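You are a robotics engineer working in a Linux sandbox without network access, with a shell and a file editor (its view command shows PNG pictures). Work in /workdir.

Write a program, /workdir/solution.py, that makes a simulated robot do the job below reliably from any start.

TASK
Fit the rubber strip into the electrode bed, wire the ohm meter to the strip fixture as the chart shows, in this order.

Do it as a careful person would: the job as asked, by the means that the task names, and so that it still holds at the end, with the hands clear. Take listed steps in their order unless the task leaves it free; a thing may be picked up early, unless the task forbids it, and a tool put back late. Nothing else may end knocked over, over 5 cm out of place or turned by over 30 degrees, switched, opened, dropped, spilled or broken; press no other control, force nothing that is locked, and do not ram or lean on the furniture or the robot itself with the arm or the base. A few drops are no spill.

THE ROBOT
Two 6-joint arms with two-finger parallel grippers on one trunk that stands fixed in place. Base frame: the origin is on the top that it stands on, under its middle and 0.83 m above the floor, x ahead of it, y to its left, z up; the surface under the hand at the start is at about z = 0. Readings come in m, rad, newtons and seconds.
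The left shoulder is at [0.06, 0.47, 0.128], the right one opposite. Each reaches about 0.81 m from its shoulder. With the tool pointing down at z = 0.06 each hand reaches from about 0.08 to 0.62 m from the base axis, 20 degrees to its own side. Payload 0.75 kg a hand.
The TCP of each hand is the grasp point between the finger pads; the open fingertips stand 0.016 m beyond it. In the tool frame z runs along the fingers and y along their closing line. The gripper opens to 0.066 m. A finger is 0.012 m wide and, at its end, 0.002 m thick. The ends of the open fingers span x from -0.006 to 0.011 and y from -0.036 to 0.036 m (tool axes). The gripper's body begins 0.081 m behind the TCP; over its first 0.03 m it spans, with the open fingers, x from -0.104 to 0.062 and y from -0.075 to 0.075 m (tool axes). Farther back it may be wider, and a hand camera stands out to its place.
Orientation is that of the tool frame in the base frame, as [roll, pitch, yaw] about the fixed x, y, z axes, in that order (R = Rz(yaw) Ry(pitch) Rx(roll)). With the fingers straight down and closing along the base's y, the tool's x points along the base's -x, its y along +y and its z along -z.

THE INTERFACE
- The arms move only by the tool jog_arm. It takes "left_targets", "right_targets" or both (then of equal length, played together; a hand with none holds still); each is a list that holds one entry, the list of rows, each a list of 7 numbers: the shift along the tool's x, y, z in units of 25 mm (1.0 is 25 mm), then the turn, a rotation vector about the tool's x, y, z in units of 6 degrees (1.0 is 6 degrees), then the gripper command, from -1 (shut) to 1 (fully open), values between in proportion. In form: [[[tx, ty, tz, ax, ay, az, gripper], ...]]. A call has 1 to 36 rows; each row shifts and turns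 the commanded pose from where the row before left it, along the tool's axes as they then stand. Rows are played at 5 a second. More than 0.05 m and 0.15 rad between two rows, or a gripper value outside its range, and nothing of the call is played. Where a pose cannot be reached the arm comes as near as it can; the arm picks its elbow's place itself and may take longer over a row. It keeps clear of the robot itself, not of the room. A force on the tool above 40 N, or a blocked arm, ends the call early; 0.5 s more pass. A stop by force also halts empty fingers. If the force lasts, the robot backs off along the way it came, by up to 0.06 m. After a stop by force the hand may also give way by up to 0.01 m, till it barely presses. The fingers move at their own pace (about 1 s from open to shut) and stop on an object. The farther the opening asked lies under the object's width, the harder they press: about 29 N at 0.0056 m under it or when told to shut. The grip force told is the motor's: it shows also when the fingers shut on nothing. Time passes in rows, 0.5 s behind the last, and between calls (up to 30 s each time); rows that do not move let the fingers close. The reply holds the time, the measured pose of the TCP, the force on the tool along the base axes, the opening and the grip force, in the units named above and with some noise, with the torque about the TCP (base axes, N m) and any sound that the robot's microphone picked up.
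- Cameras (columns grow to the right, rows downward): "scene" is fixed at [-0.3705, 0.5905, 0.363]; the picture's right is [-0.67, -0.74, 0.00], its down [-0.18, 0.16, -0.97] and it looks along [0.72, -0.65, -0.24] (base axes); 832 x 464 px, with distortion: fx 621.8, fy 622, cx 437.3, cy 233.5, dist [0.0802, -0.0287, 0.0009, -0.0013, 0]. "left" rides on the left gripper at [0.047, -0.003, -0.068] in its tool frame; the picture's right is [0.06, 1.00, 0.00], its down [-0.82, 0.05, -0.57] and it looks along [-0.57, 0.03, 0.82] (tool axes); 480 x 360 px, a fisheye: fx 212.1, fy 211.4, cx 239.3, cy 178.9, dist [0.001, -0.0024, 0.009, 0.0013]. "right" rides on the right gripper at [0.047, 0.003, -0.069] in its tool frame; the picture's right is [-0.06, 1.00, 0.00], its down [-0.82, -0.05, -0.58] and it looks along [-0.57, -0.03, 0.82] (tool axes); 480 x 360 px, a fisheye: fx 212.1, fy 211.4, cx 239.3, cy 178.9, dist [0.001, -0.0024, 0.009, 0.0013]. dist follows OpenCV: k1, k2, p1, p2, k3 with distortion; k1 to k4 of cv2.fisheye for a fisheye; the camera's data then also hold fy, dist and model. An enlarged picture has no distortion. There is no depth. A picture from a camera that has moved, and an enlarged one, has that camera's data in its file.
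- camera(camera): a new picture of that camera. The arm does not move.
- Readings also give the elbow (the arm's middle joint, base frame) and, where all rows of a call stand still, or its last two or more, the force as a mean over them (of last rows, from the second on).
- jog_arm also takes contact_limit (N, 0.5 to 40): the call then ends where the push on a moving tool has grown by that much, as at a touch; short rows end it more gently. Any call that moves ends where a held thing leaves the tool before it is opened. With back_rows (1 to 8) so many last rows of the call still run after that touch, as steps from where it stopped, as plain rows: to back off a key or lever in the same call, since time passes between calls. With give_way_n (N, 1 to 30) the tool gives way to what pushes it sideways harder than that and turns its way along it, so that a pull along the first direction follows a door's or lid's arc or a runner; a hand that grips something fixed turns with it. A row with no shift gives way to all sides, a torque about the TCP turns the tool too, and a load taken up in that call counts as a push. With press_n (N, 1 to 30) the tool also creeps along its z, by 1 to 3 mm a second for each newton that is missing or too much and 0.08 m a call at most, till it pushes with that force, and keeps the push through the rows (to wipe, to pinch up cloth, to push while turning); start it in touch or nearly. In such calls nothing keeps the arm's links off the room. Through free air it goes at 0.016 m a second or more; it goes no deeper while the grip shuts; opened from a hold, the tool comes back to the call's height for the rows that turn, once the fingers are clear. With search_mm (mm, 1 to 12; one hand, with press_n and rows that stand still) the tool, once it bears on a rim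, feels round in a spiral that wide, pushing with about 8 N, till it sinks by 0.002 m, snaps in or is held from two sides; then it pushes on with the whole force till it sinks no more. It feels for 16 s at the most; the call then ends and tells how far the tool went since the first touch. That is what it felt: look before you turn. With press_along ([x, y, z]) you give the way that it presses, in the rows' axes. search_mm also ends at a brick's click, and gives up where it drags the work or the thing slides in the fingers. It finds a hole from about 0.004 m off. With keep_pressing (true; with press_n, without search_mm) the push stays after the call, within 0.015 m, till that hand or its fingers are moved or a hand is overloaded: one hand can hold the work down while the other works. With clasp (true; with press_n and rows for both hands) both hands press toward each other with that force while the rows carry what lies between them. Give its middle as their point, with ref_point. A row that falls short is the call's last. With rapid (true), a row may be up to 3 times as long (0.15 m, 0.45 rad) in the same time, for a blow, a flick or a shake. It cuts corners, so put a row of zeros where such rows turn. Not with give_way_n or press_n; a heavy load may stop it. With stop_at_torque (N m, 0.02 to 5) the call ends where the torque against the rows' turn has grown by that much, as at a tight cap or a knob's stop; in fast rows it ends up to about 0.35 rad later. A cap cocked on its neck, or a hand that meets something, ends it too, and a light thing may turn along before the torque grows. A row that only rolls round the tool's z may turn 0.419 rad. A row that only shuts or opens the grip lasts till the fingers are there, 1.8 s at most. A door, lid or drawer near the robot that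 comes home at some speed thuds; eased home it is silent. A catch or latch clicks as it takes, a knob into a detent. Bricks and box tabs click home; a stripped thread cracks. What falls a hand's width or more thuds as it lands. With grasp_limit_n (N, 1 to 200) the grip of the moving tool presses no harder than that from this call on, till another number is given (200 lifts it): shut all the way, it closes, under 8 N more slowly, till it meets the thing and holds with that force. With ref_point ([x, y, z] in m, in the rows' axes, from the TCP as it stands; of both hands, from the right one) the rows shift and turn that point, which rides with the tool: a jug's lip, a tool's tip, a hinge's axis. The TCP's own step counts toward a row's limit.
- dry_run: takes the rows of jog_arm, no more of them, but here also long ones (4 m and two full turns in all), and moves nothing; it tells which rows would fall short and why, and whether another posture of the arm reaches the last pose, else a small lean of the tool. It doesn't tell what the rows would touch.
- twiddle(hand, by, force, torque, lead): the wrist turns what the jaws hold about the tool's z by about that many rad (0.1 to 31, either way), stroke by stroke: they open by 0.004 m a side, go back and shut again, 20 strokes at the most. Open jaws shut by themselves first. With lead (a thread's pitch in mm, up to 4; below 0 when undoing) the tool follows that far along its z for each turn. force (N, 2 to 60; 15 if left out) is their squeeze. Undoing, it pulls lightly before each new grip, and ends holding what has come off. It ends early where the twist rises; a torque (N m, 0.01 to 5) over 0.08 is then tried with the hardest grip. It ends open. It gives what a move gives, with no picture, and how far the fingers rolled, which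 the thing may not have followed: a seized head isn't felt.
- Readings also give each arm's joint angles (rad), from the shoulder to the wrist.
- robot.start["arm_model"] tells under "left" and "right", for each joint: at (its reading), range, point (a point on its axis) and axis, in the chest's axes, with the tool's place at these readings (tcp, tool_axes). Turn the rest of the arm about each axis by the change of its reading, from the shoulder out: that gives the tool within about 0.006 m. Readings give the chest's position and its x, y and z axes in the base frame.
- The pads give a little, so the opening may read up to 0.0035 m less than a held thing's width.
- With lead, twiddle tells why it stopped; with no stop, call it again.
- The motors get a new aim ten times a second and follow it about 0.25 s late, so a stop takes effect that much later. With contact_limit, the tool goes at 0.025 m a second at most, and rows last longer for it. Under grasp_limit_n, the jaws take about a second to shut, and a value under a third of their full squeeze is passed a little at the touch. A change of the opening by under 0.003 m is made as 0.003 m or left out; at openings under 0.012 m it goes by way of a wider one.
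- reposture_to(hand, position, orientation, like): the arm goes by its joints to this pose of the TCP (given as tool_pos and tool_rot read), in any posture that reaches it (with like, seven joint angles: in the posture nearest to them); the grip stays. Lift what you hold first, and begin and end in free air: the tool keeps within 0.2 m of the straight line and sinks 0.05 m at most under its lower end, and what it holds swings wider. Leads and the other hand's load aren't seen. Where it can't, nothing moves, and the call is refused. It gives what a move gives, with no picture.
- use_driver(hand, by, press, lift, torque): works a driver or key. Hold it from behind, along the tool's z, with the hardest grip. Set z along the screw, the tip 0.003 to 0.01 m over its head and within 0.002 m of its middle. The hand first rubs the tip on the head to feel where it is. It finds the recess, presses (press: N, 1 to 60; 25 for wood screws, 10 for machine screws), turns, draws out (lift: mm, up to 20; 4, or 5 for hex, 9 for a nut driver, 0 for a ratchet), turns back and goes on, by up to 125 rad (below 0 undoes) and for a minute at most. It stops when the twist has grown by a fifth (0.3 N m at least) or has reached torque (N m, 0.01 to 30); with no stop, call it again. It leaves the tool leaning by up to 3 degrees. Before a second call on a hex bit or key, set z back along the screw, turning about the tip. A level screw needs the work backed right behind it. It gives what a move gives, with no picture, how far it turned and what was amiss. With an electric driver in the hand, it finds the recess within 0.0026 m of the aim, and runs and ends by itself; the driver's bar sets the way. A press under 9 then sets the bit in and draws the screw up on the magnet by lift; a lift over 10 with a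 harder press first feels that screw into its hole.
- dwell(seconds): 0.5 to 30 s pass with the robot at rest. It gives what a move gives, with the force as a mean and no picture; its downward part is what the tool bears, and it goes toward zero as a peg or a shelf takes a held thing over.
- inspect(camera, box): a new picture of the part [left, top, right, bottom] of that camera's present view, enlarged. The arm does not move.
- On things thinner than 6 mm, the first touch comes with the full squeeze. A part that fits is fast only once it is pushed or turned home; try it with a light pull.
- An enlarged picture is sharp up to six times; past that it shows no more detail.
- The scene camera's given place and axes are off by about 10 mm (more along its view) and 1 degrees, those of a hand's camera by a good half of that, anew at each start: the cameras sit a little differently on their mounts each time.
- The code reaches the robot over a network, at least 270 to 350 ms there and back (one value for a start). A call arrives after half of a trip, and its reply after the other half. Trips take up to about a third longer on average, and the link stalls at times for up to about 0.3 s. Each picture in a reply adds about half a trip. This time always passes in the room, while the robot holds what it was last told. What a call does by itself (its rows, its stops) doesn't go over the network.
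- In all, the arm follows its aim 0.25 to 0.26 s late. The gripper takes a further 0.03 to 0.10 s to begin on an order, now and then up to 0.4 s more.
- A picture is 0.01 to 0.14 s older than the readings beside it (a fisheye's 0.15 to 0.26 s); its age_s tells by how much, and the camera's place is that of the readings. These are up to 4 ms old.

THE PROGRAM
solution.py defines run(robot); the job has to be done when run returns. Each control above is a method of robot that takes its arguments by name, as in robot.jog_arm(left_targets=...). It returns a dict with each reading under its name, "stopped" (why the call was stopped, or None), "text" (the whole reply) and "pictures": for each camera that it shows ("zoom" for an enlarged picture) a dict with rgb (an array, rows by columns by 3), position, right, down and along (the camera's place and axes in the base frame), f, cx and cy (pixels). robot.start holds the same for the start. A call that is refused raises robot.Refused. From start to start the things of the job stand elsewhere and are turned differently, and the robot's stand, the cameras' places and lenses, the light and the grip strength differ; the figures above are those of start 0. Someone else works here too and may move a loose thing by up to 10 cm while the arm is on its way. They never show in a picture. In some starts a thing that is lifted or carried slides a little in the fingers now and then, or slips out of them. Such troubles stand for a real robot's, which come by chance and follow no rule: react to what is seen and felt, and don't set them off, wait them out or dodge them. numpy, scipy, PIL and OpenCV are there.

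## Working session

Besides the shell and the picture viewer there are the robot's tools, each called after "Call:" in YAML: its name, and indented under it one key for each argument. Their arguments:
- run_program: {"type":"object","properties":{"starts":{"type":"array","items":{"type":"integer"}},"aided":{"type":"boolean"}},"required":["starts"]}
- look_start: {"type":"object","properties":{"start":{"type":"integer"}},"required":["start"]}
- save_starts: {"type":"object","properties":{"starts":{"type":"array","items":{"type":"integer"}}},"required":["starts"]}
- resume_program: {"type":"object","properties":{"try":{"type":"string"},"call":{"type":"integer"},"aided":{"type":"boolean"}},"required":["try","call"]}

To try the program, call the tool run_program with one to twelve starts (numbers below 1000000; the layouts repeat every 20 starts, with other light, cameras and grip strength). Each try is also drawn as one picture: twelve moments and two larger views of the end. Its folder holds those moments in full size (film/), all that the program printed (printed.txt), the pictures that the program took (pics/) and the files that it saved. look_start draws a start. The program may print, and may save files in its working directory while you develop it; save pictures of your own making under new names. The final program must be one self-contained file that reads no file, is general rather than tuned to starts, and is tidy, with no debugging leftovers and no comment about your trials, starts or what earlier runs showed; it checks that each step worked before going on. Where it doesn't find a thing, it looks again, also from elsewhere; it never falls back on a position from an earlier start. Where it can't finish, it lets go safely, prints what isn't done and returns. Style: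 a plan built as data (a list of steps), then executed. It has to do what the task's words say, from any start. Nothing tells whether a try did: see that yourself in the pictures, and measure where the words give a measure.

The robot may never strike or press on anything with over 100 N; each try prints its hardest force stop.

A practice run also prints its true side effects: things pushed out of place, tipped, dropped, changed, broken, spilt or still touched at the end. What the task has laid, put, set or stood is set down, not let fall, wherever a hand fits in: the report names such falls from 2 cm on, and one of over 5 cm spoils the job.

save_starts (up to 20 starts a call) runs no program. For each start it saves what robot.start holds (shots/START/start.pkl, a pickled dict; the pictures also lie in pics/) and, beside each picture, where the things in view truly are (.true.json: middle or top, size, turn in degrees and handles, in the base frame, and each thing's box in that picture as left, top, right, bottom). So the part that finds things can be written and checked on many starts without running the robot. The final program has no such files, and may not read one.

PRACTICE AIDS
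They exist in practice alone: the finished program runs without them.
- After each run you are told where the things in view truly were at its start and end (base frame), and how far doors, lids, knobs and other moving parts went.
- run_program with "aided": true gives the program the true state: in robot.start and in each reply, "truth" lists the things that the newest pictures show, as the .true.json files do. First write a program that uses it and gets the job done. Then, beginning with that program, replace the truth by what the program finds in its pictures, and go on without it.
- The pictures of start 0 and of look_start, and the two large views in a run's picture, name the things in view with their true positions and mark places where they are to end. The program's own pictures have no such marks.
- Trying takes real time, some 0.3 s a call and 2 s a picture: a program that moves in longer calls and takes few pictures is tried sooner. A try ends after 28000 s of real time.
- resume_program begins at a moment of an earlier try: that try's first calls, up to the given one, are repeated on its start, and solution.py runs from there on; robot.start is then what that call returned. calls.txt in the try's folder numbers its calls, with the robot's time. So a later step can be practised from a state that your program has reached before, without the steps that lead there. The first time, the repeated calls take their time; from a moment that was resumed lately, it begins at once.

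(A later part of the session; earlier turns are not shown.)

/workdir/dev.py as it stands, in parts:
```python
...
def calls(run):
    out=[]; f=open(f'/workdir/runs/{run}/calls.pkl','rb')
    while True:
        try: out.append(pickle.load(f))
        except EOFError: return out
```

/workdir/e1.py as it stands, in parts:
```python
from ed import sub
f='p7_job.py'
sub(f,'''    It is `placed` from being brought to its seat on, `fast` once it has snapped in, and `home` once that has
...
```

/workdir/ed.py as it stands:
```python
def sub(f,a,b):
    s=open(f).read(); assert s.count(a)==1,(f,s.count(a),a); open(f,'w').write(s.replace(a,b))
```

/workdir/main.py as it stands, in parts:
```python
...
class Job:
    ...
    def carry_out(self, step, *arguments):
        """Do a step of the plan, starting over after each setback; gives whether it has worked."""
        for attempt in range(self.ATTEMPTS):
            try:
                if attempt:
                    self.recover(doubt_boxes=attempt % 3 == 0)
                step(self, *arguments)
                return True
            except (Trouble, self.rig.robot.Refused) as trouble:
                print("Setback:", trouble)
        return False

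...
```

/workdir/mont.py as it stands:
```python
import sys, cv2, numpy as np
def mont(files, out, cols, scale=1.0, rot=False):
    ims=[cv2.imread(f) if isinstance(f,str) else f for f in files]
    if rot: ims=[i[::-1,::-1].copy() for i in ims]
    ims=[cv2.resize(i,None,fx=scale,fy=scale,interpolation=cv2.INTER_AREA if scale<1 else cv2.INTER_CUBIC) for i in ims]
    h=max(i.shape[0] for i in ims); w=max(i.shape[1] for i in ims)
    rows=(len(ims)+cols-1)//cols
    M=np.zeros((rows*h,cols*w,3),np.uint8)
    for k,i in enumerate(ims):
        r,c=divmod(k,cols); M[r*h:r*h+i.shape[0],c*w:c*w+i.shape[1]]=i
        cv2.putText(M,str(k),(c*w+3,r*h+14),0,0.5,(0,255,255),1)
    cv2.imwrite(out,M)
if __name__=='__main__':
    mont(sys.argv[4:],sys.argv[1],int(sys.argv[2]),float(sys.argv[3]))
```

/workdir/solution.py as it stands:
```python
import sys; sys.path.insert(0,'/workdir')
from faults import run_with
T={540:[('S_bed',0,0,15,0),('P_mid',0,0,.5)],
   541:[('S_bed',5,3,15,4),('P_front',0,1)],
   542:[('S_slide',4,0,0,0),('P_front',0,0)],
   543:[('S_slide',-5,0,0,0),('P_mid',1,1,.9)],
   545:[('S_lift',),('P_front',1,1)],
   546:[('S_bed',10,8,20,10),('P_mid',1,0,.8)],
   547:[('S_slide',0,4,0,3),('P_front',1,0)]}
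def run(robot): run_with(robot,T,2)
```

```bash
cd /workdir; cat p1_geom.py p2_vision.py
```

```text
"""Fit the rubber strip into the electrode bed, then wire the ohm meter to the fixture as the chart shows.

The arms' readings are several degrees off, so each arm first calibrates itself on the two boxes. From
then on every thing is placed by fitting its edges to pictures of the hand cameras.
"""
from collections import namedtuple
from copy import copy
from itertools import combinations, permutations, product

import cv2
import numpy as np
from scipy.optimize import linear_sum_assignment
from scipy.spatial.transform import Rotation

MM = 0.001
DEG = np.pi / 180
X, Y, Z = np.eye(3)


class Trouble(Exception):
    """A step did not work out."""


# ---------------------------------------------------------------- poses (4 x 4)

def turn(vector):
    return cv2.Rodrigues(np.asarray(vector, float))[0]


def turn_vector(matrix):
    return Rotation.from_matrix(matrix).as_rotvec()


def pose(place=(0, 0, 0), axes=np.eye(3)):
    T = np.eye(4)
    T[:3, :3], T[:3, 3] = axes, place
    return T


def squared(axes):
    u, _, v = np.linalg.svd(axes)
    return u @ v


def inv(T):
    return pose(-T[:3, :3].T @ T[:3, 3], T[:3, :3].T)


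def apply(T, points):
    return np.asarray(points, float) @ T[:3, :3].T + T[:3, 3]


def step_pose(v):
    """The pose of a small step [shift, turn]."""
    return pose(v[:3], turn(v[3:]))


def step_between(A, B):
    D = inv(A) @ B
    return np.r_[D[:3, 3], turn_vector(D[:3, :3])]


def level(place, yaw=0.0):
    return pose(place, turn(Z * yaw))


def yaw_of(T):
    return np.arctan2(T[1, 0], T[0, 0])


def wrap(angle, period=2 * np.pi):
    return (angle + period / 2) % period - period / 2


def apart(A, B):
    """The distance between two poses as seen from above."""
    return np.linalg.norm((A - B)[:2, 3])


def shifted(T, by):
    return pose(T[:3, 3] + by, T[:3, :3])


def raised(T, height):
    return shifted(T, Z * max(0.0, height - T[2, 3]))


def hand_pose(place, yaw=0.0, tilt=0.0, roll=0.0):
    """Fingers down and camera looking along yaw; tilt swings the fingers forward."""
    return pose(place, turn(Z * yaw) @ turn(X * roll) @ turn(-Y * tilt) @ np.diag([-1.0, 1.0, -1.0]))


def unit(v):
    return v / np.maximum(np.linalg.norm(v, axis=-1, keepdims=True), 1e-12)


def spread(shift_mm, turn_deg):
    """Covariance of a pose from its standard deviations."""
    return np.diag(np.r_[np.ones(3) * shift_mm * MM, np.ones(3) * turn_deg * DEG] ** 2)


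# ---------------------------------------------------------------- pictures and edge fitting

class Picture:
    """A hand camera's picture.

    `eye` is the camera's calibrated pose, `veil` hides the fingers, `table` is the table's colour in this camera.
    """

    def __init__(self, data):
        self.data = data
        self.rgb = data["rgb"].astype(np.float32)
        self.height, self.width = self.rgb.shape[:2]
        axes = np.array([data["right"], data["down"], data["along"]]).T
        self.read_eye = pose(data["position"], squared(axes))
        self.eye = self.read_eye
        self.joints = self.table = None
        self.veil = []

    def project(self, points):
        """Pixels of points given in the camera's frame."""
        d = self.data
        x, y, z = points[..., 0], points[..., 1], points[..., 2]
        if d.get("model") == "fisheye":
            r = np.hypot(x, y) + 1e-12
            t = np.arctan2(r, z)
            scale = t * np.polyval(np.r_[d["dist"][::-1], 1], t * t) / r
        else:
            scale = 1 / np.maximum(z, 1e-4)
        return np.stack([d["cx"] + d["f"] * x * scale, d["cy"] + d.get("fy", d["f"]) * y * scale], -1)

    def shows(self, points, margin=0.01):
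        """Which points (camera frame) lie in the picture and clear of the fingers."""
        uv, rays = self.project(points), unit(points)
        inside = (uv > 2).all(-1) & (uv < [self.width - 3, self.height - 3]).all(-1) & (rays[..., 2] > 0.45)
        for planes in self.veil:
            inside &= (rays @ planes.T).max(-1) > margin
        return inside

    def hiding(self, bodies):
        """The picture less what lies behind some convex bodies, each given by its corners."""
        rest = copy(self)
        for body in bodies:
            points = apply(inv(self.eye), body)
            hull = points[cv2.convexHull(np.float32(points[:, :2] / points[:, 2:]), returnPoints=False)[:, 0]]
            normals = unit(np.cross(hull, np.roll(hull, 1, 0)))
            rest.veil = [*rest.veil, -normals * np.sign(normals @ hull.mean(0))[:, None]]
        return rest

    def flatten(self, plane, size, grain):
        """The picture laid onto the xy plane of a pose, centred on it, and where that is in view."""
        u, v = np.meshgrid(*[(np.arange(int(s / grain)) - int(s / grain) // 2) * grain for s in size])
        points = apply(inv(self.eye) @ plane, np.dstack([u, v, 0 * u]))
        return sample(self.rgb, self.project(points)), self.shows(points)


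def sample(image, uv):
    uv = np.asarray(uv, np.float32)
    return cv2.remap(image, uv[..., 0], uv[..., 1], cv2.INTER_LINEAR, borderMode=cv2.BORDER_REPLICATE)


def blur(image, sigma):
    return cv2.GaussianBlur(image, (0, 0), sigma)


# An edge sample is a row [point, tangent, side, sign]: with sign 1 the picture's tone rises toward
# side, with -1 it falls, with 0 it may do either.

def line(a, b, side, sign, count, trim=0.1):
    a, b = np.asarray(a, float), np.asarray(b, float)
    points = a + np.linspace(trim, 1 - trim, count)[:, None] * (b - a)
    return np.c_[points, np.tile(np.r_[unit(b - a), side, sign], (count, 1))]


def ring(centre, radius, sign, count):
    """A circle round the x axis."""
    a = np.arange(count) * 2 * np.pi / count
    out = np.c_[0 * a, np.cos(a), np.sin(a)]
    return np.c_[centre + radius * out, np.cross(X, out), out, np.full(count, sign)]


def edge_pixels(picture, T, edges):
    """Where the samples fall in the picture, and their normals there."""
    points = apply(T, edges[:, :3])
    uv = picture.project(points)
    along = unit(picture.project(points + 1e-4 * edges[:, 3:6] @ T[:3, :3].T) - uv)
    side = picture.project(points + 1e-4 * edges[:, 6:9] @ T[:3, :3].T) - uv
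    normal = along[:, ::-1] * [-1, 1]
    return uv, normal * np.sign((normal * side).sum(1))[:, None]


def edges_in_view(picture, shape, T):
    edges = shape(inv(T)[:3, 3])
    return edges[picture.shows(apply(T, edges[:, :3]))]


def seek_edges(tone, uv, normal, sign, reach, least):
    """For each sample, the strongest step of tone along its normal: its offset, and whether there is one."""
    offsets = np.arange(-reach - 1.5, reach + 1.51, 0.5)
    across = uv[:, None] + normal[:, None] * offsets[:, None]
    along = (normal[:, ::-1] * [-1, 1])[:, None]
    profile = np.mean([sample(tone, across + k * along) for k in (-2, -1, 0, 1, 2)], 0)
    slope = profile[:, 2:] - profile[:, :-2]
    slope = np.where(sign[:, None] == 0, np.abs(slope), slope * sign[:, None])
    k = slope[:, 1:-1].argmax(1) + 1
    before, peak, after = (slope[np.arange(len(k)), k + j] for j in (-1, 0, 1))
    found = (peak > least) & (peak >= before) & (peak >= after)
    fine = 0.25 * (before - after) / np.minimum(before - 2 * peak + after, -1e-6)
    return offsets[k + 1] + np.clip(fine, -0.5, 0.5), found


def search_pose(picture, tone, shape, T, cov, cap=6.0):
    """The pose near T at which the shape's edges lie best on the picture's, from coarse to fine."""
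    edges = edges_in_view(picture, shape, T)
    if len(edges) < 8:
        return T
    edges = edges[::1 + len(edges) // 200]
    uv, normal = edge_pixels(picture, T, edges)
    random = np.random.default_rng(0)
    root = np.linalg.cholesky(cov)
    seeds, width = np.zeros((1, 6)), None
    for count, scale in ((5000, 1.0), (2500, 0.3), (1200, 0.1)):
        draws = seeds[random.integers(len(seeds), size=count)] + scale * random.normal(size=(count, 6))
        draws[:len(seeds)] = seeds
        steps = draws @ root.T
        points = edges[:, :3] @ Rotation.from_rotvec(steps[:, 3:]).as_matrix().transpose(0, 2, 1)
        moved = picture.project(apply(T, points + steps[:, None, :3]))
        width = width or np.median(np.abs(((moved - uv) * normal).sum(-1)))
        sigma = np.clip(0.3 * width * scale, 1.0, 8.0)
        soft = blur(tone, sigma)
        slope = (sample(soft, moved + normal * sigma / 2) - sample(soft, moved - normal * sigma / 2))
        slope = np.where(edges[:, 9] == 0, np.abs(slope), slope * edges[:, 9])
        score = np.tanh(slope / cap).mean(1) - 0.004 * (draws ** 2).sum(1)
        seeds = draws[np.argsort(-score)[:12]]
    return T @ step_pose(root @ seeds[0])


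class Fit:
    """A shape's pose in the camera's frame, its covariance, and the share of its edges that were met."""

    def __init__(self, T, cov, share, count):
        self.T, self.cov, self.share, self.count = T, cov, share, count


def best_of(fits):
    return max(fits, key=lambda fit: fit.share, default=None)


def fit_shape(picture, tone, shape, expected, cov, least=2.0):
    """Fit a shape, expected at a pose with that covariance, to the steps of tone in a picture."""
    T = search_pose(picture, tone, shape, expected, cov)
    tone, prior = blur(tone, 0.8), np.linalg.inv(cov)
    for reach in (6, 4, 3, 2, 2):
        edges = edges_in_view(picture, shape, T)
        if len(edges) < 8:
            return Fit(T, cov, 0.0, 0)
        uv, normal = edge_pixels(picture, T, edges)
        offset, found = seek_edges(tone, uv, normal, edges[:, 9], reach, least)
        target = uv + normal * offset[:, None]
        for _ in range(4):
            points = apply(T, edges[:, :3])
            uv = picture.project(points)
            miss = ((uv - target) * normal).sum(1)
            pull = np.stack([((picture.project(points + 1e-6 * a) - uv) * normal).sum(1) / 1e-6
                             for a in T[:3, :3].T], 1)
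            rows = np.c_[pull, np.cross(edges[:, :3], pull)]
            weight = found / (1 + (miss / (0.35 * reach)) ** 2) / 1.2 ** 2
            information = rows.T @ (rows * weight[:, None]) + prior
            gradient = rows.T @ (weight * miss) + prior @ step_between(expected, T)
            T = T @ step_pose(-np.linalg.solve(information, gradient))
    met = found & (np.abs(miss) < 1.3)
    return Fit(T, np.linalg.inv(information), met.mean(), int(met.sum()))
```

```bash
cd /workdir; sed -n 40,200p p3_shapes.py; cat p5_chart.py; cat build.sh
```

```text
def box_shape(name, density=1, filled=()):
    depth, half, height = BOX_SIZE[name]
    empty = [place for place in SOCKET_PLACES if not any(np.allclose(place, other) for other in filled)]
    front = [ring(place, radius, sign, count * density) for place in empty for radius, sign, count in SOCKET_RINGS]
    front += [line([0, -half, 0], [0, half, 0], Z, 1, 24 * density)]
    top = [line([0, -half, height], [0, half, height], Z, 0, 16 * density)]
    for s in (1, -1):
        front += [line([0, s * half, 0], [0, s * half, height], -s * Y, 1, 10)]
        top += [line([0, s * half, height], [depth, s * half, height], Y, 0, 12)]
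    if name == "fixture":
        top += [bracket_edges()]

    def shape(eye):
        return np.vstack(top + front if unit(eye - SOCKET_PLACES[2])[0] < -0.25 else top)
    return shape


def socket_shape(place):
    edges = np.vstack([ring(place, radius, sign, 2 * count) for radius, sign, count in SOCKET_RINGS])
    return lambda eye: edges


def whiteness(rgb):
    return rgb.min(-1)


def sockets_template(grain):
    """The row of sockets of either box, as its whiteness looks from straight ahead."""
    y, z = np.meshgrid(np.arange(-54, 55) * grain, np.arange(-9, 10) * grain)
    radius = np.min([np.hypot(y - place[1], z) for place in SOCKET_PLACES], 0)
    dark = (radius < 8.5 * MM) & ((radius > 4.25 * MM) | (radius < 2.4 * MM))
    return blur(1 - dark.astype(np.float32), 1.0)


def find_box(picture, name):
    """Search a whole picture for a box by its row of sockets; gives its pose in the camera's frame, or None."""
    grain = 1.5 * MM
    template = sockets_template(grain)
    origin = picture.eye[:3, 3]
    sight = np.array([0.2, 0, SOCKET_PLACES[2, 2] - origin[2]])
    guesses = []
    for scale in 1.05 ** np.arange(-9, 8):
        for roll in np.arange(-9, 10, 3) * DEG:
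            plane = pose(origin + scale * sight, turn(X * roll) @ UPRIGHT)
            flat, seen = picture.flatten(plane, (0.6, 0.24), grain)
            match = cv2.matchTemplate(blur(whiteness(flat), 0.8) * seen, template, cv2.TM_CCOEFF_NORMED)
            for _ in range(2):
                _, score, _, corner = cv2.minMaxLoc(match)
                match[:, max(0, corner[0] - 90):corner[0] + 90] = 0
                pixel = np.add(corner, np.array(template.shape[::-1]) // 2) - np.array(seen.shape[::-1]) // 2
                T = plane @ pose(np.r_[pixel * grain, 0], UPRIGHT.T) @ pose(-SOCKET_PLACES[2])
                if score > 0.45 and box_kind(picture, T) == name:
                    guesses.append((score, inv(picture.eye) @ T))
    fits = [fit_shape(picture, whiteness(picture.rgb), box_shape(name), T, spread(6, 4))
            for _, T in sorted(guesses, key=lambda guess: -guess[0])[:4]]
    best = max(fits, key=lambda fit: fit.count, default=None)
    return best.T if best and best.share > 0.6 and best.count > 150 else None


def socket_colours(picture, box):
    rims = np.array([ring(place, 6.4 * MM, 0, 12)[:, :3] for place in SOCKET_PLACES])
    return sample(picture.rgb, picture.project(apply(inv(picture.eye) @ box, rims))).mean(1)


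def box_kind(picture, box):
    """The meter's sockets are coloured, the fixture's are grey."""
    colours = socket_colours(picture, box)[:4]
    shares = colours / (colours.sum(1, keepdims=True) + 1)
    return "meter" if shares.std(0).max() > 0.035 else "fixture"


# ---------------------------------------------------------------- the chart

CHART = pose([0.2, 0, 0.17], turn(Y * 15 * DEG))  # roughly its face, in the fixture's frame
CHART_SPAN = apply(CHART, corners([0, -0.15, -0.11], [0, 0.15, 0.11]))


class Mark:
    """A connected patch of print: its middle and size (m; across, down), its mean colour and its glyph."""

    def __init__(self, flat, ink, patch, grain):
        pixels, weights = np.argwhere(patch)[:, ::-1], ink[patch]
        self.size = (np.ptp(pixels, axis=0) + 1) * grain
        self.middle = ((pixels.min(0) + pixels.max(0)) - np.array(ink.shape[::-1])) / 2 * grain
        self.colour = flat[patch].mean(0)
        centre = np.average(pixels, 0, weights)
        reach = 1.5 * np.sqrt(np.average((pixels - centre) ** 2, 0, weights))
        glyph = sample(ink, centre + reach * np.dstack(np.meshgrid(*[np.linspace(-1, 1, 20)] * 2))).ravel()
        self.glyph = unit(glyph - glyph.mean())


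def marks_on(picture, face, size, grain):
    """What is printed on a light, upright face that looks along the -x of a pose."""
    flat, seen = picture.flatten(face @ pose(axes=UPRIGHT), size, grain)
    white = blur(whiteness(flat), 0.7)
    ink = (1 - white / (cv2.dilate(white, np.ones((25, 25))) + 1)) * seen
    _, labels, stats, _ = cv2.connectedComponentsWithStats(np.uint8(ink > 0.27))
    return [Mark(flat, ink, labels == k, grain) for k, area in enumerate(stats[:, 4]) if k and area > 60]


def pair_up(scores):
    """For each row of scores, the column that it has in the best pairing."""
    return linear_sum_assignment(scores, maximize=True)[1]


def colour_places(samples):
    """For each colour of lead, which of five samples has it."""
    mixes = np.array([mix for _, mix in COLOURS.values()])
    return dict(zip(COLOURS, pair_up(mixes @ np.transpose(samples))))


def chart_rows(picture, fixture):
    """The chart's coloured bars, each with the letter at its right end."""
    marks = marks_on(picture, fixture @ CHART, (0.36, 0.26), 1 * MM)
    bars = [mark for mark in marks if mark.size[0] > max(0.05, 2 * mark.size[1])]
    letters = [mark for mark in marks if 0.018 < mark.size[1] < 0.045 and 0.3 < mark.size[0] / mark.size[1] < 0.8]
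    return [(bar, letter) for bar, letter in product(bars, letters)
            if (np.abs(letter.middle - bar.middle - [bar.size[0] / 2 + 0.03, 0]) < [0.025, 0.014]).all()]


def socket_letters(picture, fixture):
    """The letter over each of the fixture's sockets; None for one that can't be seen."""
    faces = [fixture @ pose(place + Z * 0.017) for place in SOCKET_PLACES]
    return [max(marks_on(picture, face, (0.02, 0.016), 0.4 * MM), key=lambda mark: mark.size[1], default=None)
            for face in faces]


def chart_wiring(rows, letters):
    """For each colour of lead, the socket that bears the letter of its row; None unless all five are plain."""
    if len(rows) < len(letters) or None in letters:
        return None
    scores = np.array([[letter.glyph @ mark.glyph for _, mark in rows] for letter in letters])
    chosen = pair_up(scores)
    own = scores[:, chosen].diagonal()
    losses = own - scores[:, chosen]
    if own.min() < 0.6 or (losses + losses.T + np.eye(len(own))).min() < 0.1:
        return None
    return colour_places([rows[k][0].colour for k in chosen])


#!/bin/bash
cd /workdir; cat p[0-9]_*.py > main.py
```

```bash
cd /workdir; python3 - <<'E'
from ed import sub
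sub('p7_job.py',"except (Trouble, self.rig.robot.Refused) as trouble:","except (Trouble, self.rig.robot.Refused, np.linalg.LinAlgError, cv2.error) as trouble:")
E
./build.sh; python3 t_unused.py; cp p[1-7]_*.py bak/10/; cat main.py rec_tail.txt > solution.py; cat rec_tail.txt
```

```text
unused def run
undefined set()
long [] lines 1765


_run = run


def run(robot):
    import pickle

    class Rec:
        def __init__(s):
            s.start, s.Refused, s.f = robot.start, robot.Refused, open("calls.pkl", "wb")
            pickle.dump(("start", {}, robot.start), s.f)

        def __getattr__(s, n):
            def call(**k):
                r = getattr(robot, n)(**k)
                pickle.dump((n, k, r), s.f)
                s.f.flush()
                return r
            return call
    _run(Rec())
```

Call:
run_program:
  starts: [802,805,806,808,810,812,817,818,811,803,807,813]

```text
start 802: the program ran to its end; ended at 422 s after 249 calls; force stops 0; side effects: none; picture: runs/039_start802/film.png
truly, at the start (base frame, m): rubber strip middle [0.401, -0.288, 0.019], turned -85.0 degrees; electrode bed top [0.387, -0.11, 0.067], turned -90.0 degrees; blue lead middle [0.145, 0.021, 0.011]; blue plug middle [0.11, 0.257, 0.014], turned 8.0 degrees; blue plug middle [0.18, -0.215, 0.014], turned 8.0 degrees; red lead middle [0.177, 0.026, 0.011]; red plug middle [0.141, 0.262, 0.014], turned 8.0 degrees; red plug middle [0.212, -0.211, 0.014], turned 8.0 degrees; green lead middle [0.208, 0.03, 0.011]; green plug middle [0.173, 0.267, 0.014], turned 8.0 degrees; green plug middle [0.243, -0.206, 0.014], turned 8.0 degrees; black lead middle [0.24, 0.035, 0.011]; black plug middle [0.205, 0.271, 0.014], turned 8.0 degrees; black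 plug middle [0.275, -0.201, 0.014], turned 8.0 degrees; yellow lead middle [0.271, 0.04, 0.011]; yellow plug middle [0.236, 0.276, 0.014], turned 8.0 degrees
truly, at the end (base frame, m): rubber strip middle [0.387, -0.109, 0.07], turned -90.0 degrees; electrode bed top [0.388, -0.11, 0.067], turned -90.0 degrees; blue lead middle [0.218, -0.018, 0.021]; blue plug middle [0.342, 0.078, 0.032], turned -90.0 degrees; blue plug middle [0.342, -0.11, 0.032], turned 90.0 degrees; red lead middle [0.223, 0.063, 0.019]; red plug middle [0.341, 0.174, 0.032], turned -90.0 degrees; red plug middle [0.342, -0.046, 0.032], turned 90.0 degrees; green lead middle [0.234, -0.032, 0.02]; green plug middle [0.341, 0.11, 0.032], turned -90.0 degrees; green plug middle [0.342, -0.174, 0.032], turned 90.0 degrees; black lead middle [0.22, -0.055, 0.017]; black plug middle [0.342, 0.046, 0.032], turned -90.0 degrees; black plug middle [0.342, -0.142, 0.032], turned 90.0 degrees; yellow lead middle [0.286, 0.03, 0.018]; yellow plug middle [0.341, 0.142, 0.032], turned -90.0 degrees
The strip is in its bed and all five leads are plugged in.

start 805: the program ran to its end; ended at 422 s after 252 calls; force stops 0; side effects: none; picture: runs/039_start805/film.png
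truly, at the start (base frame, m): rubber strip middle [0.396, -0.38, 0.019], turned -99.0 degrees; electrode bed top [0.387, -0.16, 0.067], turned -90.0 degrees; blue lead middle [0.159, 0.027, 0.011]; blue plug middle [0.172, 0.266, 0.014], turned -3.0 degrees; blue plug middle [0.146, -0.211, 0.014], turned -3.0 degrees; red lead middle [0.191, 0.025, 0.011]; red plug middle [0.204, 0.264, 0.014], turned -3.0 degrees; red plug middle [0.177, -0.213, 0.014], turned -3.0 degrees; green lead middle [0.223, 0.024, 0.011]; green plug middle [0.236, 0.262, 0.014], turned -3.0 degrees; green plug middle [0.209, -0.215, 0.014], turned -3.0 degrees; black lead middle [0.255, 0.022, 0.011]; black plug middle [0.268, 0.26, 0.014], turned -3.0 degrees; black plug middle [0.241, -0.217, 0.014], turned -3.0 degrees; yellow lead middle [0.287, 0.02, 0.011]; yellow plug middle [0.3, 0.259, 0.014], turned -3.0 degrees
truly, at the end (base frame, m): rubber strip middle [0.388, -0.159, 0.07], turned -90.0 degrees; electrode bed top [0.389, -0.16, 0.067], turned -90.0 degrees; blue lead middle [0.22, -0.069, 0.02]; blue plug middle [0.343, 0.027, 0.032], turned -89.0 degrees; blue plug middle [0.343, -0.16, 0.032], turned 90.0 degrees; red lead middle [0.223, 0.012, 0.019]; red plug middle [0.342, 0.123, 0.032], turned -89.0 degrees; red plug middle [0.343, -0.096, 0.032], turned 90.0 degrees; green lead middle [0.234, -0.085, 0.019]; green plug middle [0.343, 0.059, 0.032], turned -89.0 degrees; green plug middle [0.342, -0.224, 0.032], turned 90.0 degrees; black lead middle [0.251, -0.057, 0.018]; black plug middle [0.343, -0.005, 0.032], turned -89.0 degrees; black plug middle [0.343, -0.192, 0.032], turned 90.0 degrees; yellow lead middle [0.242, -0.046, 0.019]; yellow plug middle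 [0.342, 0.091, 0.032], turned -89.0 degrees
The strip is in its bed and all five leads are plugged in.

start 806: the program ran to its end; ended at 423 s after 252 calls; force stops 0; side effects: none; picture: runs/039_start806/film.png
truly, at the start (base frame, m): rubber strip middle [0.39, -0.401, 0.019], turned -113.0 degrees; electrode bed top [0.387, -0.16, 0.067], turned -90.0 degrees; blue lead middle [0.145, 0.016, 0.011]; blue plug middle [0.153, 0.255, 0.014], turned -2.0 degrees; blue plug middle [0.137, -0.222, 0.014], turned -2.0 degrees; red lead middle [0.177, 0.015, 0.011]; red plug middle [0.185, 0.254, 0.014], turned -2.0 degrees; red plug middle [0.169, -0.224, 0.014], turned -2.0 degrees; green lead middle [0.209, 0.014, 0.011]; green plug middle [0.217, 0.253, 0.014], turned -2.0 degrees; green plug middle [0.201, -0.225, 0.014], turned -2.0 degrees; black lead middle [0.241, 0.013, 0.011]; black plug middle [0.249, 0.252, 0.014], turned -2.0 degrees; black plug middle [0.233, -0.226, 0.014], turned -2.0 degrees; yellow lead middle [0.273, 0.012, 0.011]; yellow plug middle [0.281, 0.251, 0.014], turned -2.0 degrees
truly, at the end (base frame, m): rubber strip middle [0.387, -0.16, 0.07], turned -89.0 degrees; electrode bed top [0.387, -0.16, 0.067], turned -90.0 degrees; blue lead middle [0.218, -0.068, 0.022]; blue plug middle [0.342, 0.028, 0.032], turned -90.0 degrees; blue plug middle [0.341, -0.16, 0.032], turned 90.0 degrees; red lead middle [0.222, 0.011, 0.02]; red plug middle [0.342, 0.124, 0.032], turned -90.0 degrees; red plug middle [0.341, -0.097, 0.032], turned 90.0 degrees; green lead middle [0.234, -0.084, 0.022]; green plug middle [0.342, 0.06, 0.032], turned -90.0 degrees; green plug middle [0.342, -0.225, 0.032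], turned 90.0 degrees; black lead middle [0.22, -0.098, 0.018]; black plug middle [0.342, -0.004, 0.032], turned -90.0 degrees; black plug middle [0.342, -0.193, 0.032], turned 90.0 degrees; yellow lead middle [0.23, -0.036, 0.018]; yellow plug middle [0.342, 0.092, 0.032], turned -90.0 degrees
The strip is in its bed and all five leads are plugged in.

start 808: the program ran to its end; ended at 429 s after 250 calls; force stops 0; side effects: none; picture: runs/039_start808/film.png
truly, at the start (base frame, m): rubber strip middle [0.384, -0.254, 0.019], turned -103.0 degrees; electrode bed top [0.387, -0.06, 0.067], turned -90.0 degrees; blue lead middle [0.142, 0.06, 0.011]; blue plug middle [0.157, 0.299, 0.014], turned -4.0 degrees; blue plug middle [0.127, -0.178, 0.014], turned -4.0 degrees; red lead middle [0.174, 0.058, 0.011]; red plug middle [0.189, 0.297, 0.014], turned -4.0 degrees; red plug middle [0.159, -0.18, 0.014], turned -4.0 degrees; green lead middle [0.206, 0.056, 0.011]; green plug middle [0.221, 0.295, 0.014], turned -4.0 degrees; green plug middle [0.191, -0.182, 0.014], turned -4.0 degrees; black lead middle [0.238, 0.054, 0.011]; black plug middle [0.253, 0.293, 0.014], turned -4.0 degrees; black plug middle [0.223, -0.184, 0.014], turned -4.0 degrees; yellow lead middle [0.27, 0.052, 0.011]; yellow plug middle [0.285, 0.291, 0.014], turned -4.0 degrees
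truly, at the end (base frame, m): rubber strip middle [0.388, -0.06, 0.07], turned -90.0 degrees; electrode bed top [0.388, -0.06, 0.067], turned -90.0 degrees; blue lead middle [0.219, 0.032, 0.022]; blue plug middle [0.342, 0.127, 0.032], turned -90.0 degrees; blue plug middle [0.342, -0.06, 0.032], turned 89.0 degrees; red lead middle [0.223, 0.112, 0.02]; red plug middle [0.342, 0.223, 0.032], turned -90.0 degrees; red plug middle [0.342, 0.004, 0.032], turned 90.0 degrees; green lead middle [0.234, 0.017, 0.021]; green plug middle [0.342, 0.159, 0.032], turned -90.0 degrees; green plug middle [0.342, -0.124, 0.032], turned 90.0 degrees; black lead middle [0.22, 0.003, 0.018]; black plug middle [0.342, 0.095, 0.032], turned -90.0 degrees; black plug middle [0.342, -0.092, 0.032], turned 90.0 degrees; yellow lead middle [0.233, 0.06, 0.019]; yellow plug middle [0.342, 0.191, 0.032], turned -90.0 degrees
The strip is in its bed and all five leads are plugged in.

start 810: the program ran to its end; ended at 433 s after 251 calls; force stops 0; side effects: none; picture: runs/039_start810/film.png
truly, at the start (base frame, m): rubber strip middle [0.409, -0.277, 0.019], turned -80.0 degrees; electrode bed top [0.387, -0.06, 0.067], turned -90.0 degrees; blue lead middle [0.149, 0.059, 0.011]; blue plug middle [0.138, 0.297, 0.014], turned 3.0 degrees; blue plug middle [0.159, -0.18, 0.014], turned 3.0 degrees; red lead middle [0.18, 0.06, 0.011]; red plug middle [0.169, 0.299, 0.014], turned 3.0 degrees; red plug middle [0.191, -0.179, 0.014], turned 3.0 degrees; green lead middle [0.212, 0.062, 0.011]; green plug middle [0.201, 0.3, 0.014], turned 3.0 degrees; green plug middle [0.223, -0.177, 0.014], turned 3.0 degrees; black lead middle [0.244, 0.063, 0.011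]; black plug middle [0.233, 0.302, 0.014], turned 3.0 degrees; black plug middle [0.255, -0.176, 0.014], turned 3.0 degrees; yellow lead middle [0.276, 0.064, 0.011]; yellow plug middle [0.265, 0.303, 0.014], turned 3.0 degrees
truly, at the end (base frame, m): rubber strip middle [0.387, -0.06, 0.07], turned -90.0 degrees; electrode bed top [0.388, -0.06, 0.067], turned -90.0 degrees; blue lead middle [0.219, 0.034, 0.022]; blue plug middle [0.342, 0.128, 0.032], turned -90.0 degrees; blue plug middle [0.342, -0.06, 0.032], turned 90.0 degrees; red lead middle [0.223, 0.112, 0.02]; red plug middle [0.342, 0.224, 0.032], turned -90.0 degrees; red plug middle [0.342, 0.004, 0.032], turned 90.0 degrees; green lead middle [0.234, 0.016, 0.02]; green plug middle [0.342, 0.16, 0.032], turned -90.0 degrees; green plug middle [0.342, -0.124, 0.032], turned 90.0 degrees; black lead middle [0.225, 0.008, 0.018]; black plug middle [0.342, 0.096, 0.032], turned -90.0 degrees; black plug middle [0.342, -0.092, 0.032], turned 90.0 degrees; yellow lead middle [0.229, 0.067, 0.018]; yellow plug middle [0.342, 0.192, 0.032], turned -90.0 degrees
The strip is in its bed and all five leads are plugged in.

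start 812: the program ran to its end; ended at 428 s after 251 calls; force stops 0; side effects: none; picture: runs/039_start812/film.png
truly, at the start (base frame, m): rubber strip middle [0.392, -0.256, 0.019], turned -92.0 degrees; electrode bed top [0.387, -0.06, 0.067], turned -90.0 degrees; blue lead middle [0.154, 0.0, 0.011]; blue plug middle [0.129, 0.238, 0.014], turned 6.0 degrees; blue plug middle [0.178, -0.237, 0.014], turned 6.0 degrees; red lead middle [0.185, 0.004, 0.011]; red plug middle [0.161, 0.241, 0.014], turned 6.0 degrees; red plug middle [0.21, -0.234, 0.014], turned 6.0 degrees; green lead middle [0.217, 0.007, 0.011]; green plug middle [0.193, 0.245, 0.014], turned 6.0 degrees; green plug middle [0.242, -0.231, 0.014], turned 6.0 degrees; black lead middle [0.249, 0.01, 0.011]; black plug middle [0.224, 0.248, 0.014], turned 6.0 degrees; black plug middle [0.274, -0.228, 0.014], turned 6.0 degrees; yellow lead middle [0.281, 0.013, 0.011]; yellow plug middle [0.256, 0.251, 0.014], turned 6.0 degrees
truly, at the end (base frame, m): rubber strip middle [0.387, -0.059, 0.07], turned -90.0 degrees; electrode bed top [0.388, -0.06, 0.067], turned -90.0 degrees; blue lead middle [0.218, 0.033, 0.023]; blue plug middle [0.342, 0.128, 0.032], turned -90.0 degrees; blue plug middle [0.342, -0.06, 0.032], turned 90.0 degrees; red lead middle [0.223, 0.112, 0.02]; red plug middle [0.341, 0.224, 0.032], turned -90.0 degrees; red plug middle [0.342, 0.004, 0.032], turned 90.0 degrees; green lead middle [0.232, 0.016, 0.021]; green plug middle [0.342, 0.159, 0.032], turned -89.0 degrees; green plug middle [0.342, -0.124, 0.032], turned 90.0 degrees; black lead middle [0.228, -0.003, 0.017]; black plug middle [0.342, 0.096, 0.032], turned -90.0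 degrees; black plug middle [0.342, -0.092, 0.032], turned 90.0 degrees; yellow lead middle [0.23, 0.068, 0.02]; yellow plug middle [0.342, 0.192, 0.032], turned -90.0 degrees
The strip is in its bed and all five leads are plugged in.

start 817: the program ran to its end; ended at 417 s after 245 calls; force stops 0; side effects: none; picture: runs/039_start817/film.png
truly, at the start (base frame, m): rubber strip middle [0.381, -0.306, 0.019], turned -106.0 degrees; electrode bed top [0.387, -0.116, 0.067], turned -94.0 degrees; blue lead middle [0.142, -0.011, 0.011]; blue plug middle [0.13, 0.228, 0.014], turned 3.0 degrees; blue plug middle [0.155, -0.249, 0.014], turned 3.0 degrees; red lead middle [0.174, -0.009, 0.011]; red plug middle [0.162, 0.23, 0.014], turned 3.0 degrees; red plug middle [0.187, -0.248, 0.014], turned 3.0 degrees; green lead middle [0.206, -0.007, 0.011]; green plug middle [0.194, 0.231, 0.014], turned 3.0 degrees; green plug middle [0.219, -0.246, 0.014], turned 3.0 degrees; black lead middle [0.238, -0.006, 0.011]; black plug middle [0.226, 0.233, 0.014], turned 3.0 degrees; black plug middle [0.251, -0.244, 0.014], turned 3.0 degrees; yellow lead middle [0.27, -0.004, 0.011]; yellow plug middle [0.258, 0.235, 0.014], turned 3.0 degrees
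truly, at the end (base frame, m): rubber strip middle [0.39, -0.117, 0.07], turned -93.0 degrees; electrode bed top [0.389, -0.118, 0.067], turned -92.0 degrees; blue lead middle [0.219, -0.017, 0.023]; blue plug middle [0.341, 0.078, 0.032], turned -90.0 degrees; blue plug middle [0.343, -0.116, 0.032], turned 88.0 degrees; red lead middle [0.225, 0.06, 0.021]; red plug middle [0.341, 0.174, 0.032], turned -90.0 degrees; red plug middle [0.346, -0.052, 0.032], turned 88.0 degrees; green lead middle [0.233, -0.032, 0.021]; green plug middle [0.341, 0.11, 0.032], turned -90.0 degrees; green plug middle [0.341, -0.18, 0.032], turned 87.0 degrees; black lead middle [0.228, -0.04, 0.021]; black plug middle [0.341, 0.046, 0.032], turned -90.0 degrees; black plug middle [0.342, -0.148, 0.032], turned 88.0 degrees; yellow lead middle [0.233, 0.012, 0.019]; yellow plug middle [0.341, 0.142, 0.032], turned -90.0 degrees
The strip is in its bed and all five leads are plugged in.

start 818: the program ran to its end; ended at 429 s after 253 calls; force stops 0; side effects: none; picture: runs/039_start818/film.png
truly, at the start (base frame, m): rubber strip middle [0.404, -0.395, 0.019], turned -97.0 degrees; electrode bed top [0.387, -0.16, 0.067], turned -90.0 degrees; blue lead middle [0.153, -0.051, 0.011]; blue plug middle [0.132, 0.187, 0.014], turned 5.0 degrees; blue plug middle [0.174, -0.289, 0.014], turned 5.0 degrees; red lead middle [0.185, -0.049, 0.011]; red plug middle [0.164, 0.19, 0.014], turned 5.0 degrees; red plug middle [0.205, -0.287, 0.014], turned 5.0 degrees; green lead middle [0.217, -0.046, 0.011]; green plug middle [0.196, 0.192, 0.014], turned 5.0 degrees; green plug middle [0.237, -0.284, 0.014], turned 5.0 degrees; black lead middle [0.249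, -0.043, 0.011]; black plug middle [0.228, 0.195, 0.014], turned 5.0 degrees; black plug middle [0.269, -0.281, 0.014], turned 5.0 degrees; yellow lead middle [0.281, -0.04, 0.011]; yellow plug middle [0.26, 0.198, 0.014], turned 5.0 degrees
truly, at the end (base frame, m): rubber strip middle [0.389, -0.16, 0.07], turned -90.0 degrees; electrode bed top [0.388, -0.16, 0.067], turned -90.0 degrees; blue lead middle [0.219, -0.068, 0.021]; blue plug middle [0.342, 0.027, 0.032], turned -89.0 degrees; blue plug middle [0.342, -0.159, 0.032], turned 89.0 degrees; red lead middle [0.223, 0.013, 0.019]; red plug middle [0.342, 0.123, 0.032], turned -90.0 degrees; red plug middle [0.342, -0.096, 0.032], turned 90.0 degrees; green lead middle [0.234, -0.084, 0.02]; green plug middle [0.342, 0.059, 0.032], turned -90.0 degrees; green plug middle [0.342, -0.224, 0.032], turned 90.0 degrees; black lead middle [0.221, -0.103, 0.017]; black plug middle [0.342, -0.005, 0.032], turned -90.0 degrees; black plug middle [0.342, -0.192, 0.032], turned 90.0 degrees; yellow lead middle [0.294, -0.025, 0.018]; yellow plug middle [0.342, 0.091, 0.032], turned -90.0 degrees
The strip is in its bed and all five leads are plugged in.

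start 811: the program ran to its end; ended at 440 s after 269 calls; force stops 0; side effects: none; picture: runs/039_start811/film.png
truly, at the start (base frame, m): rubber strip middle [0.329, -0.271, 0.019], turned -100.0 degrees; electrode bed top [0.337, -0.06, 0.067], turned -90.0 degrees; blue lead middle [0.101, -0.031, 0.011]; blue plug middle [0.111, 0.208, 0.014], turned -2.0 degrees; blue plug middle [0.09, -0.27, 0.014], turned -2.0 degrees; red lead middle [0.132, -0.032, 0.011]; red plug middle [0.143, 0.206, 0.014], turned -2.0 degrees; red plug middle [0.122, -0.271, 0.014], turned -2.0 degrees; green lead middle [0.164, -0.034, 0.011]; green plug middle [0.175, 0.205, 0.014], turned -2.0 degrees; green plug middle [0.154, -0.273, 0.014], turned -2.0 degrees; black lead middle [0.196, -0.035, 0.011]; black plug middle [0.207, 0.204, 0.014], turned -2.0 degrees; black plug middle [0.186, -0.274, 0.014], turned -2.0 degrees; yellow lead middle [0.228, -0.037, 0.011]; yellow plug middle [0.239, 0.202, 0.014], turned -2.0 degrees
truly, at the end (base frame, m): rubber strip middle [0.337, -0.059, 0.07], turned -90.0 degrees; electrode bed top [0.338, -0.06, 0.067], turned -90.0 degrees; blue lead middle [0.169, 0.03, 0.021]; blue plug middle [0.292, 0.127, 0.032], turned -90.0 degrees; blue plug middle [0.292, -0.06, 0.032], turned 90.0 degrees; red lead middle [0.172, 0.111, 0.021]; red plug middle [0.291, 0.223, 0.032], turned -89.0 degrees; red plug middle [0.292, 0.004, 0.032], turned 90.0 degrees; green lead middle [0.184, 0.021, 0.022]; green plug middle [0.292, 0.159, 0.032], turned -90.0 degrees; green plug middle [0.292, -0.124, 0.032], turned 90.0 degrees; black lead middle [0.176, 0.02, 0.018]; black plug middle [0.292, 0.095, 0.032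], turned -90.0 degrees; black plug middle [0.292, -0.092, 0.032], turned 90.0 degrees; yellow lead middle [0.182, 0.057, 0.019]; yellow plug middle [0.292, 0.191, 0.032], turned -90.0 degrees
The strip is in its bed and all five leads are plugged in.

start 803: the program ran to its end; ended at 519 s after 305 calls; force stops 0; side effects: none; picture: runs/039_start803/film.png
truly, at the start (base frame, m): rubber strip middle [0.354, -0.198, 0.019], turned -76.0 degrees; electrode bed top [0.338, -0.012, 0.067], turned -90.0 degrees; blue lead middle [0.12, -0.01, 0.011]; blue plug middle [0.135, 0.229, 0.014], turned -4.0 degrees; blue plug middle [0.105, -0.248, 0.014], turned -4.0 degrees; red lead middle [0.152, -0.012, 0.011]; red plug middle [0.167, 0.227, 0.014], turned -4.0 degrees; red plug middle [0.137, -0.25, 0.014], turned -4.0 degrees; green lead middle [0.184, -0.014, 0.011]; green plug middle [0.199, 0.225, 0.014], turned -4.0 degrees; green plug middle [0.169, -0.253, 0.014], turned -4.0 degrees; black lead middle [0.216, -0.016, 0.011]; black plug middle [0.231, 0.223, 0.014], turned -4.0 degrees; black plug middle [0.201, -0.255, 0.014], turned -4.0 degrees; yellow lead middle [0.248, -0.018, 0.011]; yellow plug middle [0.263, 0.221, 0.014], turned -4.0 degrees
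truly, at the end (base frame, m): rubber strip middle [0.338, -0.011, 0.07], turned -89.0 degrees; electrode bed top [0.339, -0.012, 0.067], turned -90.0 degrees; blue lead middle [0.171, 0.087, 0.021]; blue plug middle [0.293, 0.18, 0.032], turned -91.0 degrees; blue plug middle [0.293, -0.012, 0.032], turned 90.0 degrees; red lead middle [0.175, 0.16, 0.021]; red plug middle [0.295, 0.275, 0.032], turned -91.0 degrees; red plug middle [0.293, 0.052, 0.032], turned 90.0 degrees; green lead middle [0.187, 0.069, 0.018]; green plug middle [0.294, 0.212, 0.032], turned -91.0 degrees; green plug middle [0.294, -0.076, 0.032], turned 90.0 degrees; black lead middle [0.176, 0.073, 0.02]; black plug middle [0.293, 0.148, 0.032], turned -91.0 degrees; black plug middle [0.293, -0.044, 0.032], turned 90.0 degrees; yellow lead middle [0.187, 0.107, 0.019]; yellow plug middle [0.294, 0.243, 0.032], turned -91.0 degrees
The strip is in its bed and all five leads are plugged in.

start 807: the program ran to its end; ended at 407 s after 250 calls; force stops 0; side effects: none; picture: runs/039_start807/film.png
truly, at the start (base frame, m): rubber strip middle [0.376, -0.401, 0.019], turned -117.0 degrees; electrode bed top [0.386, -0.157, 0.067], turned -89.0 degrees; blue lead middle [0.173, 0.038, 0.011]; blue plug middle [0.162, 0.277, 0.014], turned 3.0 degrees; blue plug middle [0.183, -0.201, 0.014], turned 2.0 degrees; red lead middle [0.204, 0.039, 0.011]; red plug middle [0.194, 0.278, 0.014], turned 3.0 degrees; red plug middle [0.215, -0.199, 0.014], turned 2.0 degrees; green lead middle [0.236, 0.041, 0.011]; green plug middle [0.226, 0.28, 0.014], turned 3.0 degrees; green plug middle [0.247, -0.198, 0.014], turned 2.0 degrees; black lead middle [0.268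, 0.042, 0.011]; black plug middle [0.258, 0.281, 0.014], turned 3.0 degrees; black plug middle [0.279, -0.197, 0.014], turned 2.0 degrees; yellow lead middle [0.3, 0.044, 0.011]; yellow plug middle [0.29, 0.282, 0.014], turned 3.0 degrees
truly, at the end (base frame, m): rubber strip middle [0.387, -0.157, 0.07], turned -89.0 degrees; electrode bed top [0.388, -0.157, 0.067], turned -89.0 degrees; blue lead middle [0.219, -0.067, 0.02]; blue plug middle [0.342, 0.028, 0.032], turned -90.0 degrees; blue plug middle [0.342, -0.157, 0.032], turned 90.0 degrees; red lead middle [0.234, -0.016, 0.018]; red plug middle [0.342, 0.124, 0.032], turned -90.0 degrees; red plug middle [0.341, -0.094, 0.032], turned 91.0 degrees; green lead middle [0.234, -0.083, 0.019]; green plug middle [0.342, 0.06, 0.032], turned -90.0 degrees; green plug middle [0.342, -0.221, 0.032], turned 90.0 degrees; black lead middle [0.258, -0.047, 0.018]; black plug middle [0.342, -0.004, 0.032], turned -90.0 degrees; black plug middle [0.342, -0.19, 0.032], turned 90.0 degrees; yellow lead middle [0.292, -0.022, 0.017]; yellow plug middle [0.342, 0.092, 0.032], turned -90.0 degrees
The strip is in its bed and all five leads are plugged in.

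start 813: the program ran to its end; ended at 462 s after 269 calls; force stops 0; side effects: none; picture: runs/039_start813/film.png
truly, at the start (base frame, m): rubber strip middle [0.286, -0.339, 0.019], turned -86.0 degrees; electrode bed top [0.337, -0.11, 0.067], turned -90.0 degrees; blue lead middle [0.1, 0.056, 0.011]; blue plug middle [0.103, 0.295, 0.014], turned -1.0 degrees; blue plug middle [0.098, -0.183, 0.014], turned -1.0 degrees; red lead middle [0.132, 0.056, 0.011]; red plug middle [0.135, 0.295, 0.014], turned -1.0 degrees; red plug middle [0.13, -0.183, 0.014], turned -1.0 degrees; green lead middle [0.164, 0.055, 0.011]; green plug middle [0.167, 0.294, 0.014], turned -1.0 degrees; green plug middle [0.162, -0.184, 0.014], turned -1.0 degrees; black lead middle [0.196, 0.055, 0.011]; black plug middle [0.199, 0.294, 0.014], turned -1.0 degrees; black plug middle [0.194, -0.184, 0.014], turned -1.0 degrees; yellow lead middle [0.228, 0.055, 0.011]; yellow plug middle [0.231, 0.294, 0.014], turned -1.0 degrees
truly, at the end (base frame, m): rubber strip middle [0.337, -0.11, 0.07], turned -89.0 degrees; electrode bed top [0.339, -0.11, 0.067], turned -90.0 degrees; blue lead middle [0.169, -0.019, 0.022]; blue plug middle [0.292, 0.077, 0.032], turned -89.0 degrees; blue plug middle [0.293, -0.111, 0.032], turned 91.0 degrees; red lead middle [0.173, 0.061, 0.02]; red plug middle [0.292, 0.174, 0.032], turned -90.0 degrees; red plug middle [0.292, -0.047, 0.032], turned 90.0 degrees; green lead middle [0.185, -0.033, 0.022]; green plug middle [0.292, 0.109, 0.032], turned -90.0 degrees; green plug middle [0.293, -0.175, 0.032], turned 90.0 degrees; black lead middle [0.17, -0.054, 0.018]; black plug middle [0.292, 0.046, 0.032],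 turned -90.0 degrees; black plug middle [0.293, -0.143, 0.032], turned 90.0 degrees; yellow lead middle [0.184, 0.01, 0.018]; yellow plug middle [0.292, 0.142, 0.032], turned -90.0 degrees
The strip is in its bed and all five leads are plugged in.
```

```bash
cd /workdir; cat > lastpics.py <<'E'
"""lastpics.py RUNPREFIX OUT : the last enlarged picture of each try, upright"""
import sys,glob,cv2,numpy as np
from mont import mont
ims=[]
for d in sorted(glob.glob(f'runs/{sys.argv[1]}_*')):
    f=sorted(glob.glob(d+'/pics/*_zoom.png'))[-1]; print(d[5:],f.split('/')[-1],end='; ')
    ims.append(np.ascontiguousarray(cv2.imread(f)[::-1,::-1]))
mont(ims,sys.argv[2],4,0.62)
E
python3 - <<'E'
import glob,cv2,numpy as np
from dev import calls
from mont import mont
ims=[]
for d in sorted(glob.glob('runs/039_*')):
    c=calls(d[5:]); k=[x for x in c if x[0]=='inspect' and x[1]['camera']=='right'][-1]
    ims.append(np.ascontiguousarray(k[2]['pictures']['zoom']['rgb'][::-1,::-1,::-1]))
mont(ims,'v/a4.png',4,0.62)
E
ls runs/039_start802/pics | tail -4
```

```text
286_zoom.json
286_zoom.png
287_zoom.json
287_zoom.png
```

View /workdir/v/a4.png

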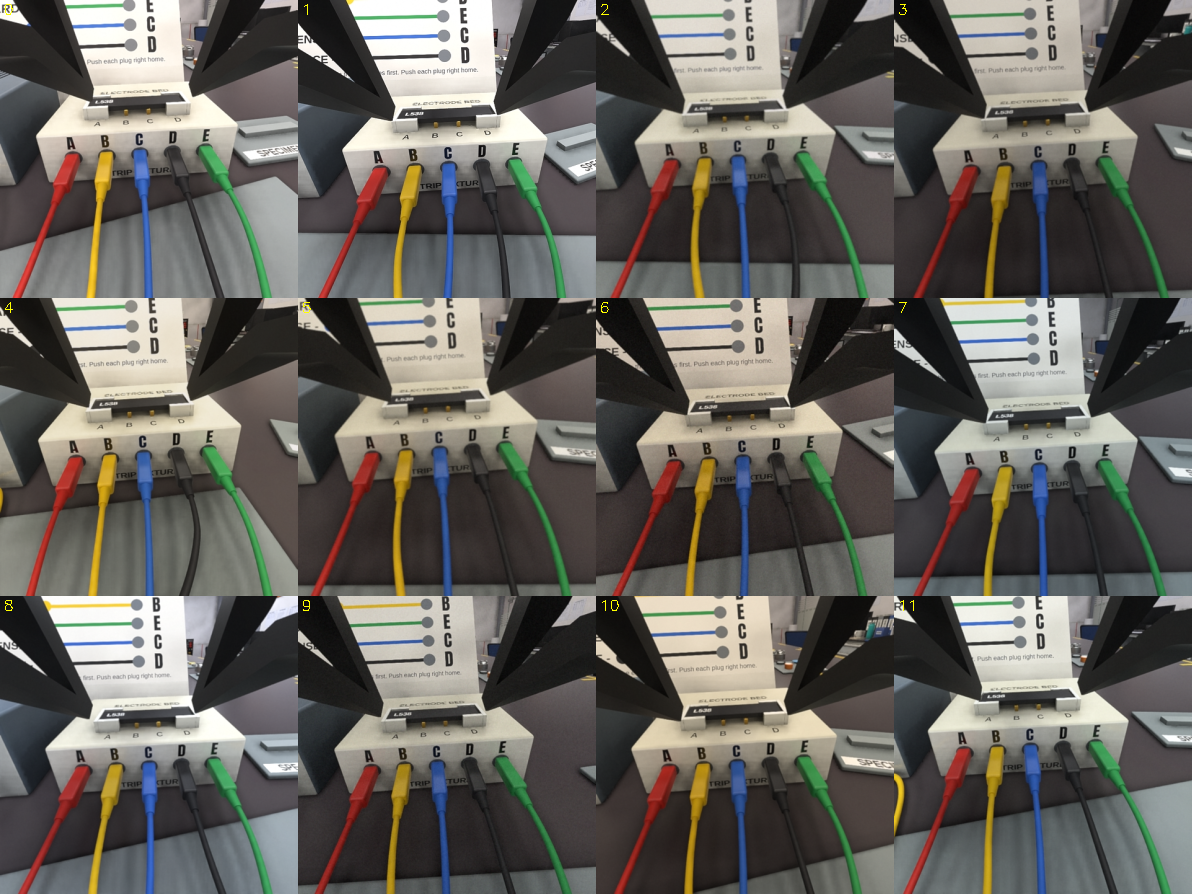

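```bash
cd /workdir; cp main.py solution.py; grep -n -i -E "open\(|pickle|truth|imwrite|debug|start [0-9]|trial|\brun [0-9]|TODO" solution.py; grep -n "print(" solution.py; wc -l solution.py; md5sum solution.py
```

```text
1173:                print("Setback:", trouble)
1763:            print(f"Could not {name}.", *[f"The {thing.name} isn't home." for thing in job.things if not thing.home])
1765:    print("The strip is in its bed and all five leads are plugged in.")
1765 solution.py
d2f3cecc5417acfe5bafb14dd2d010ce  solution.py
```

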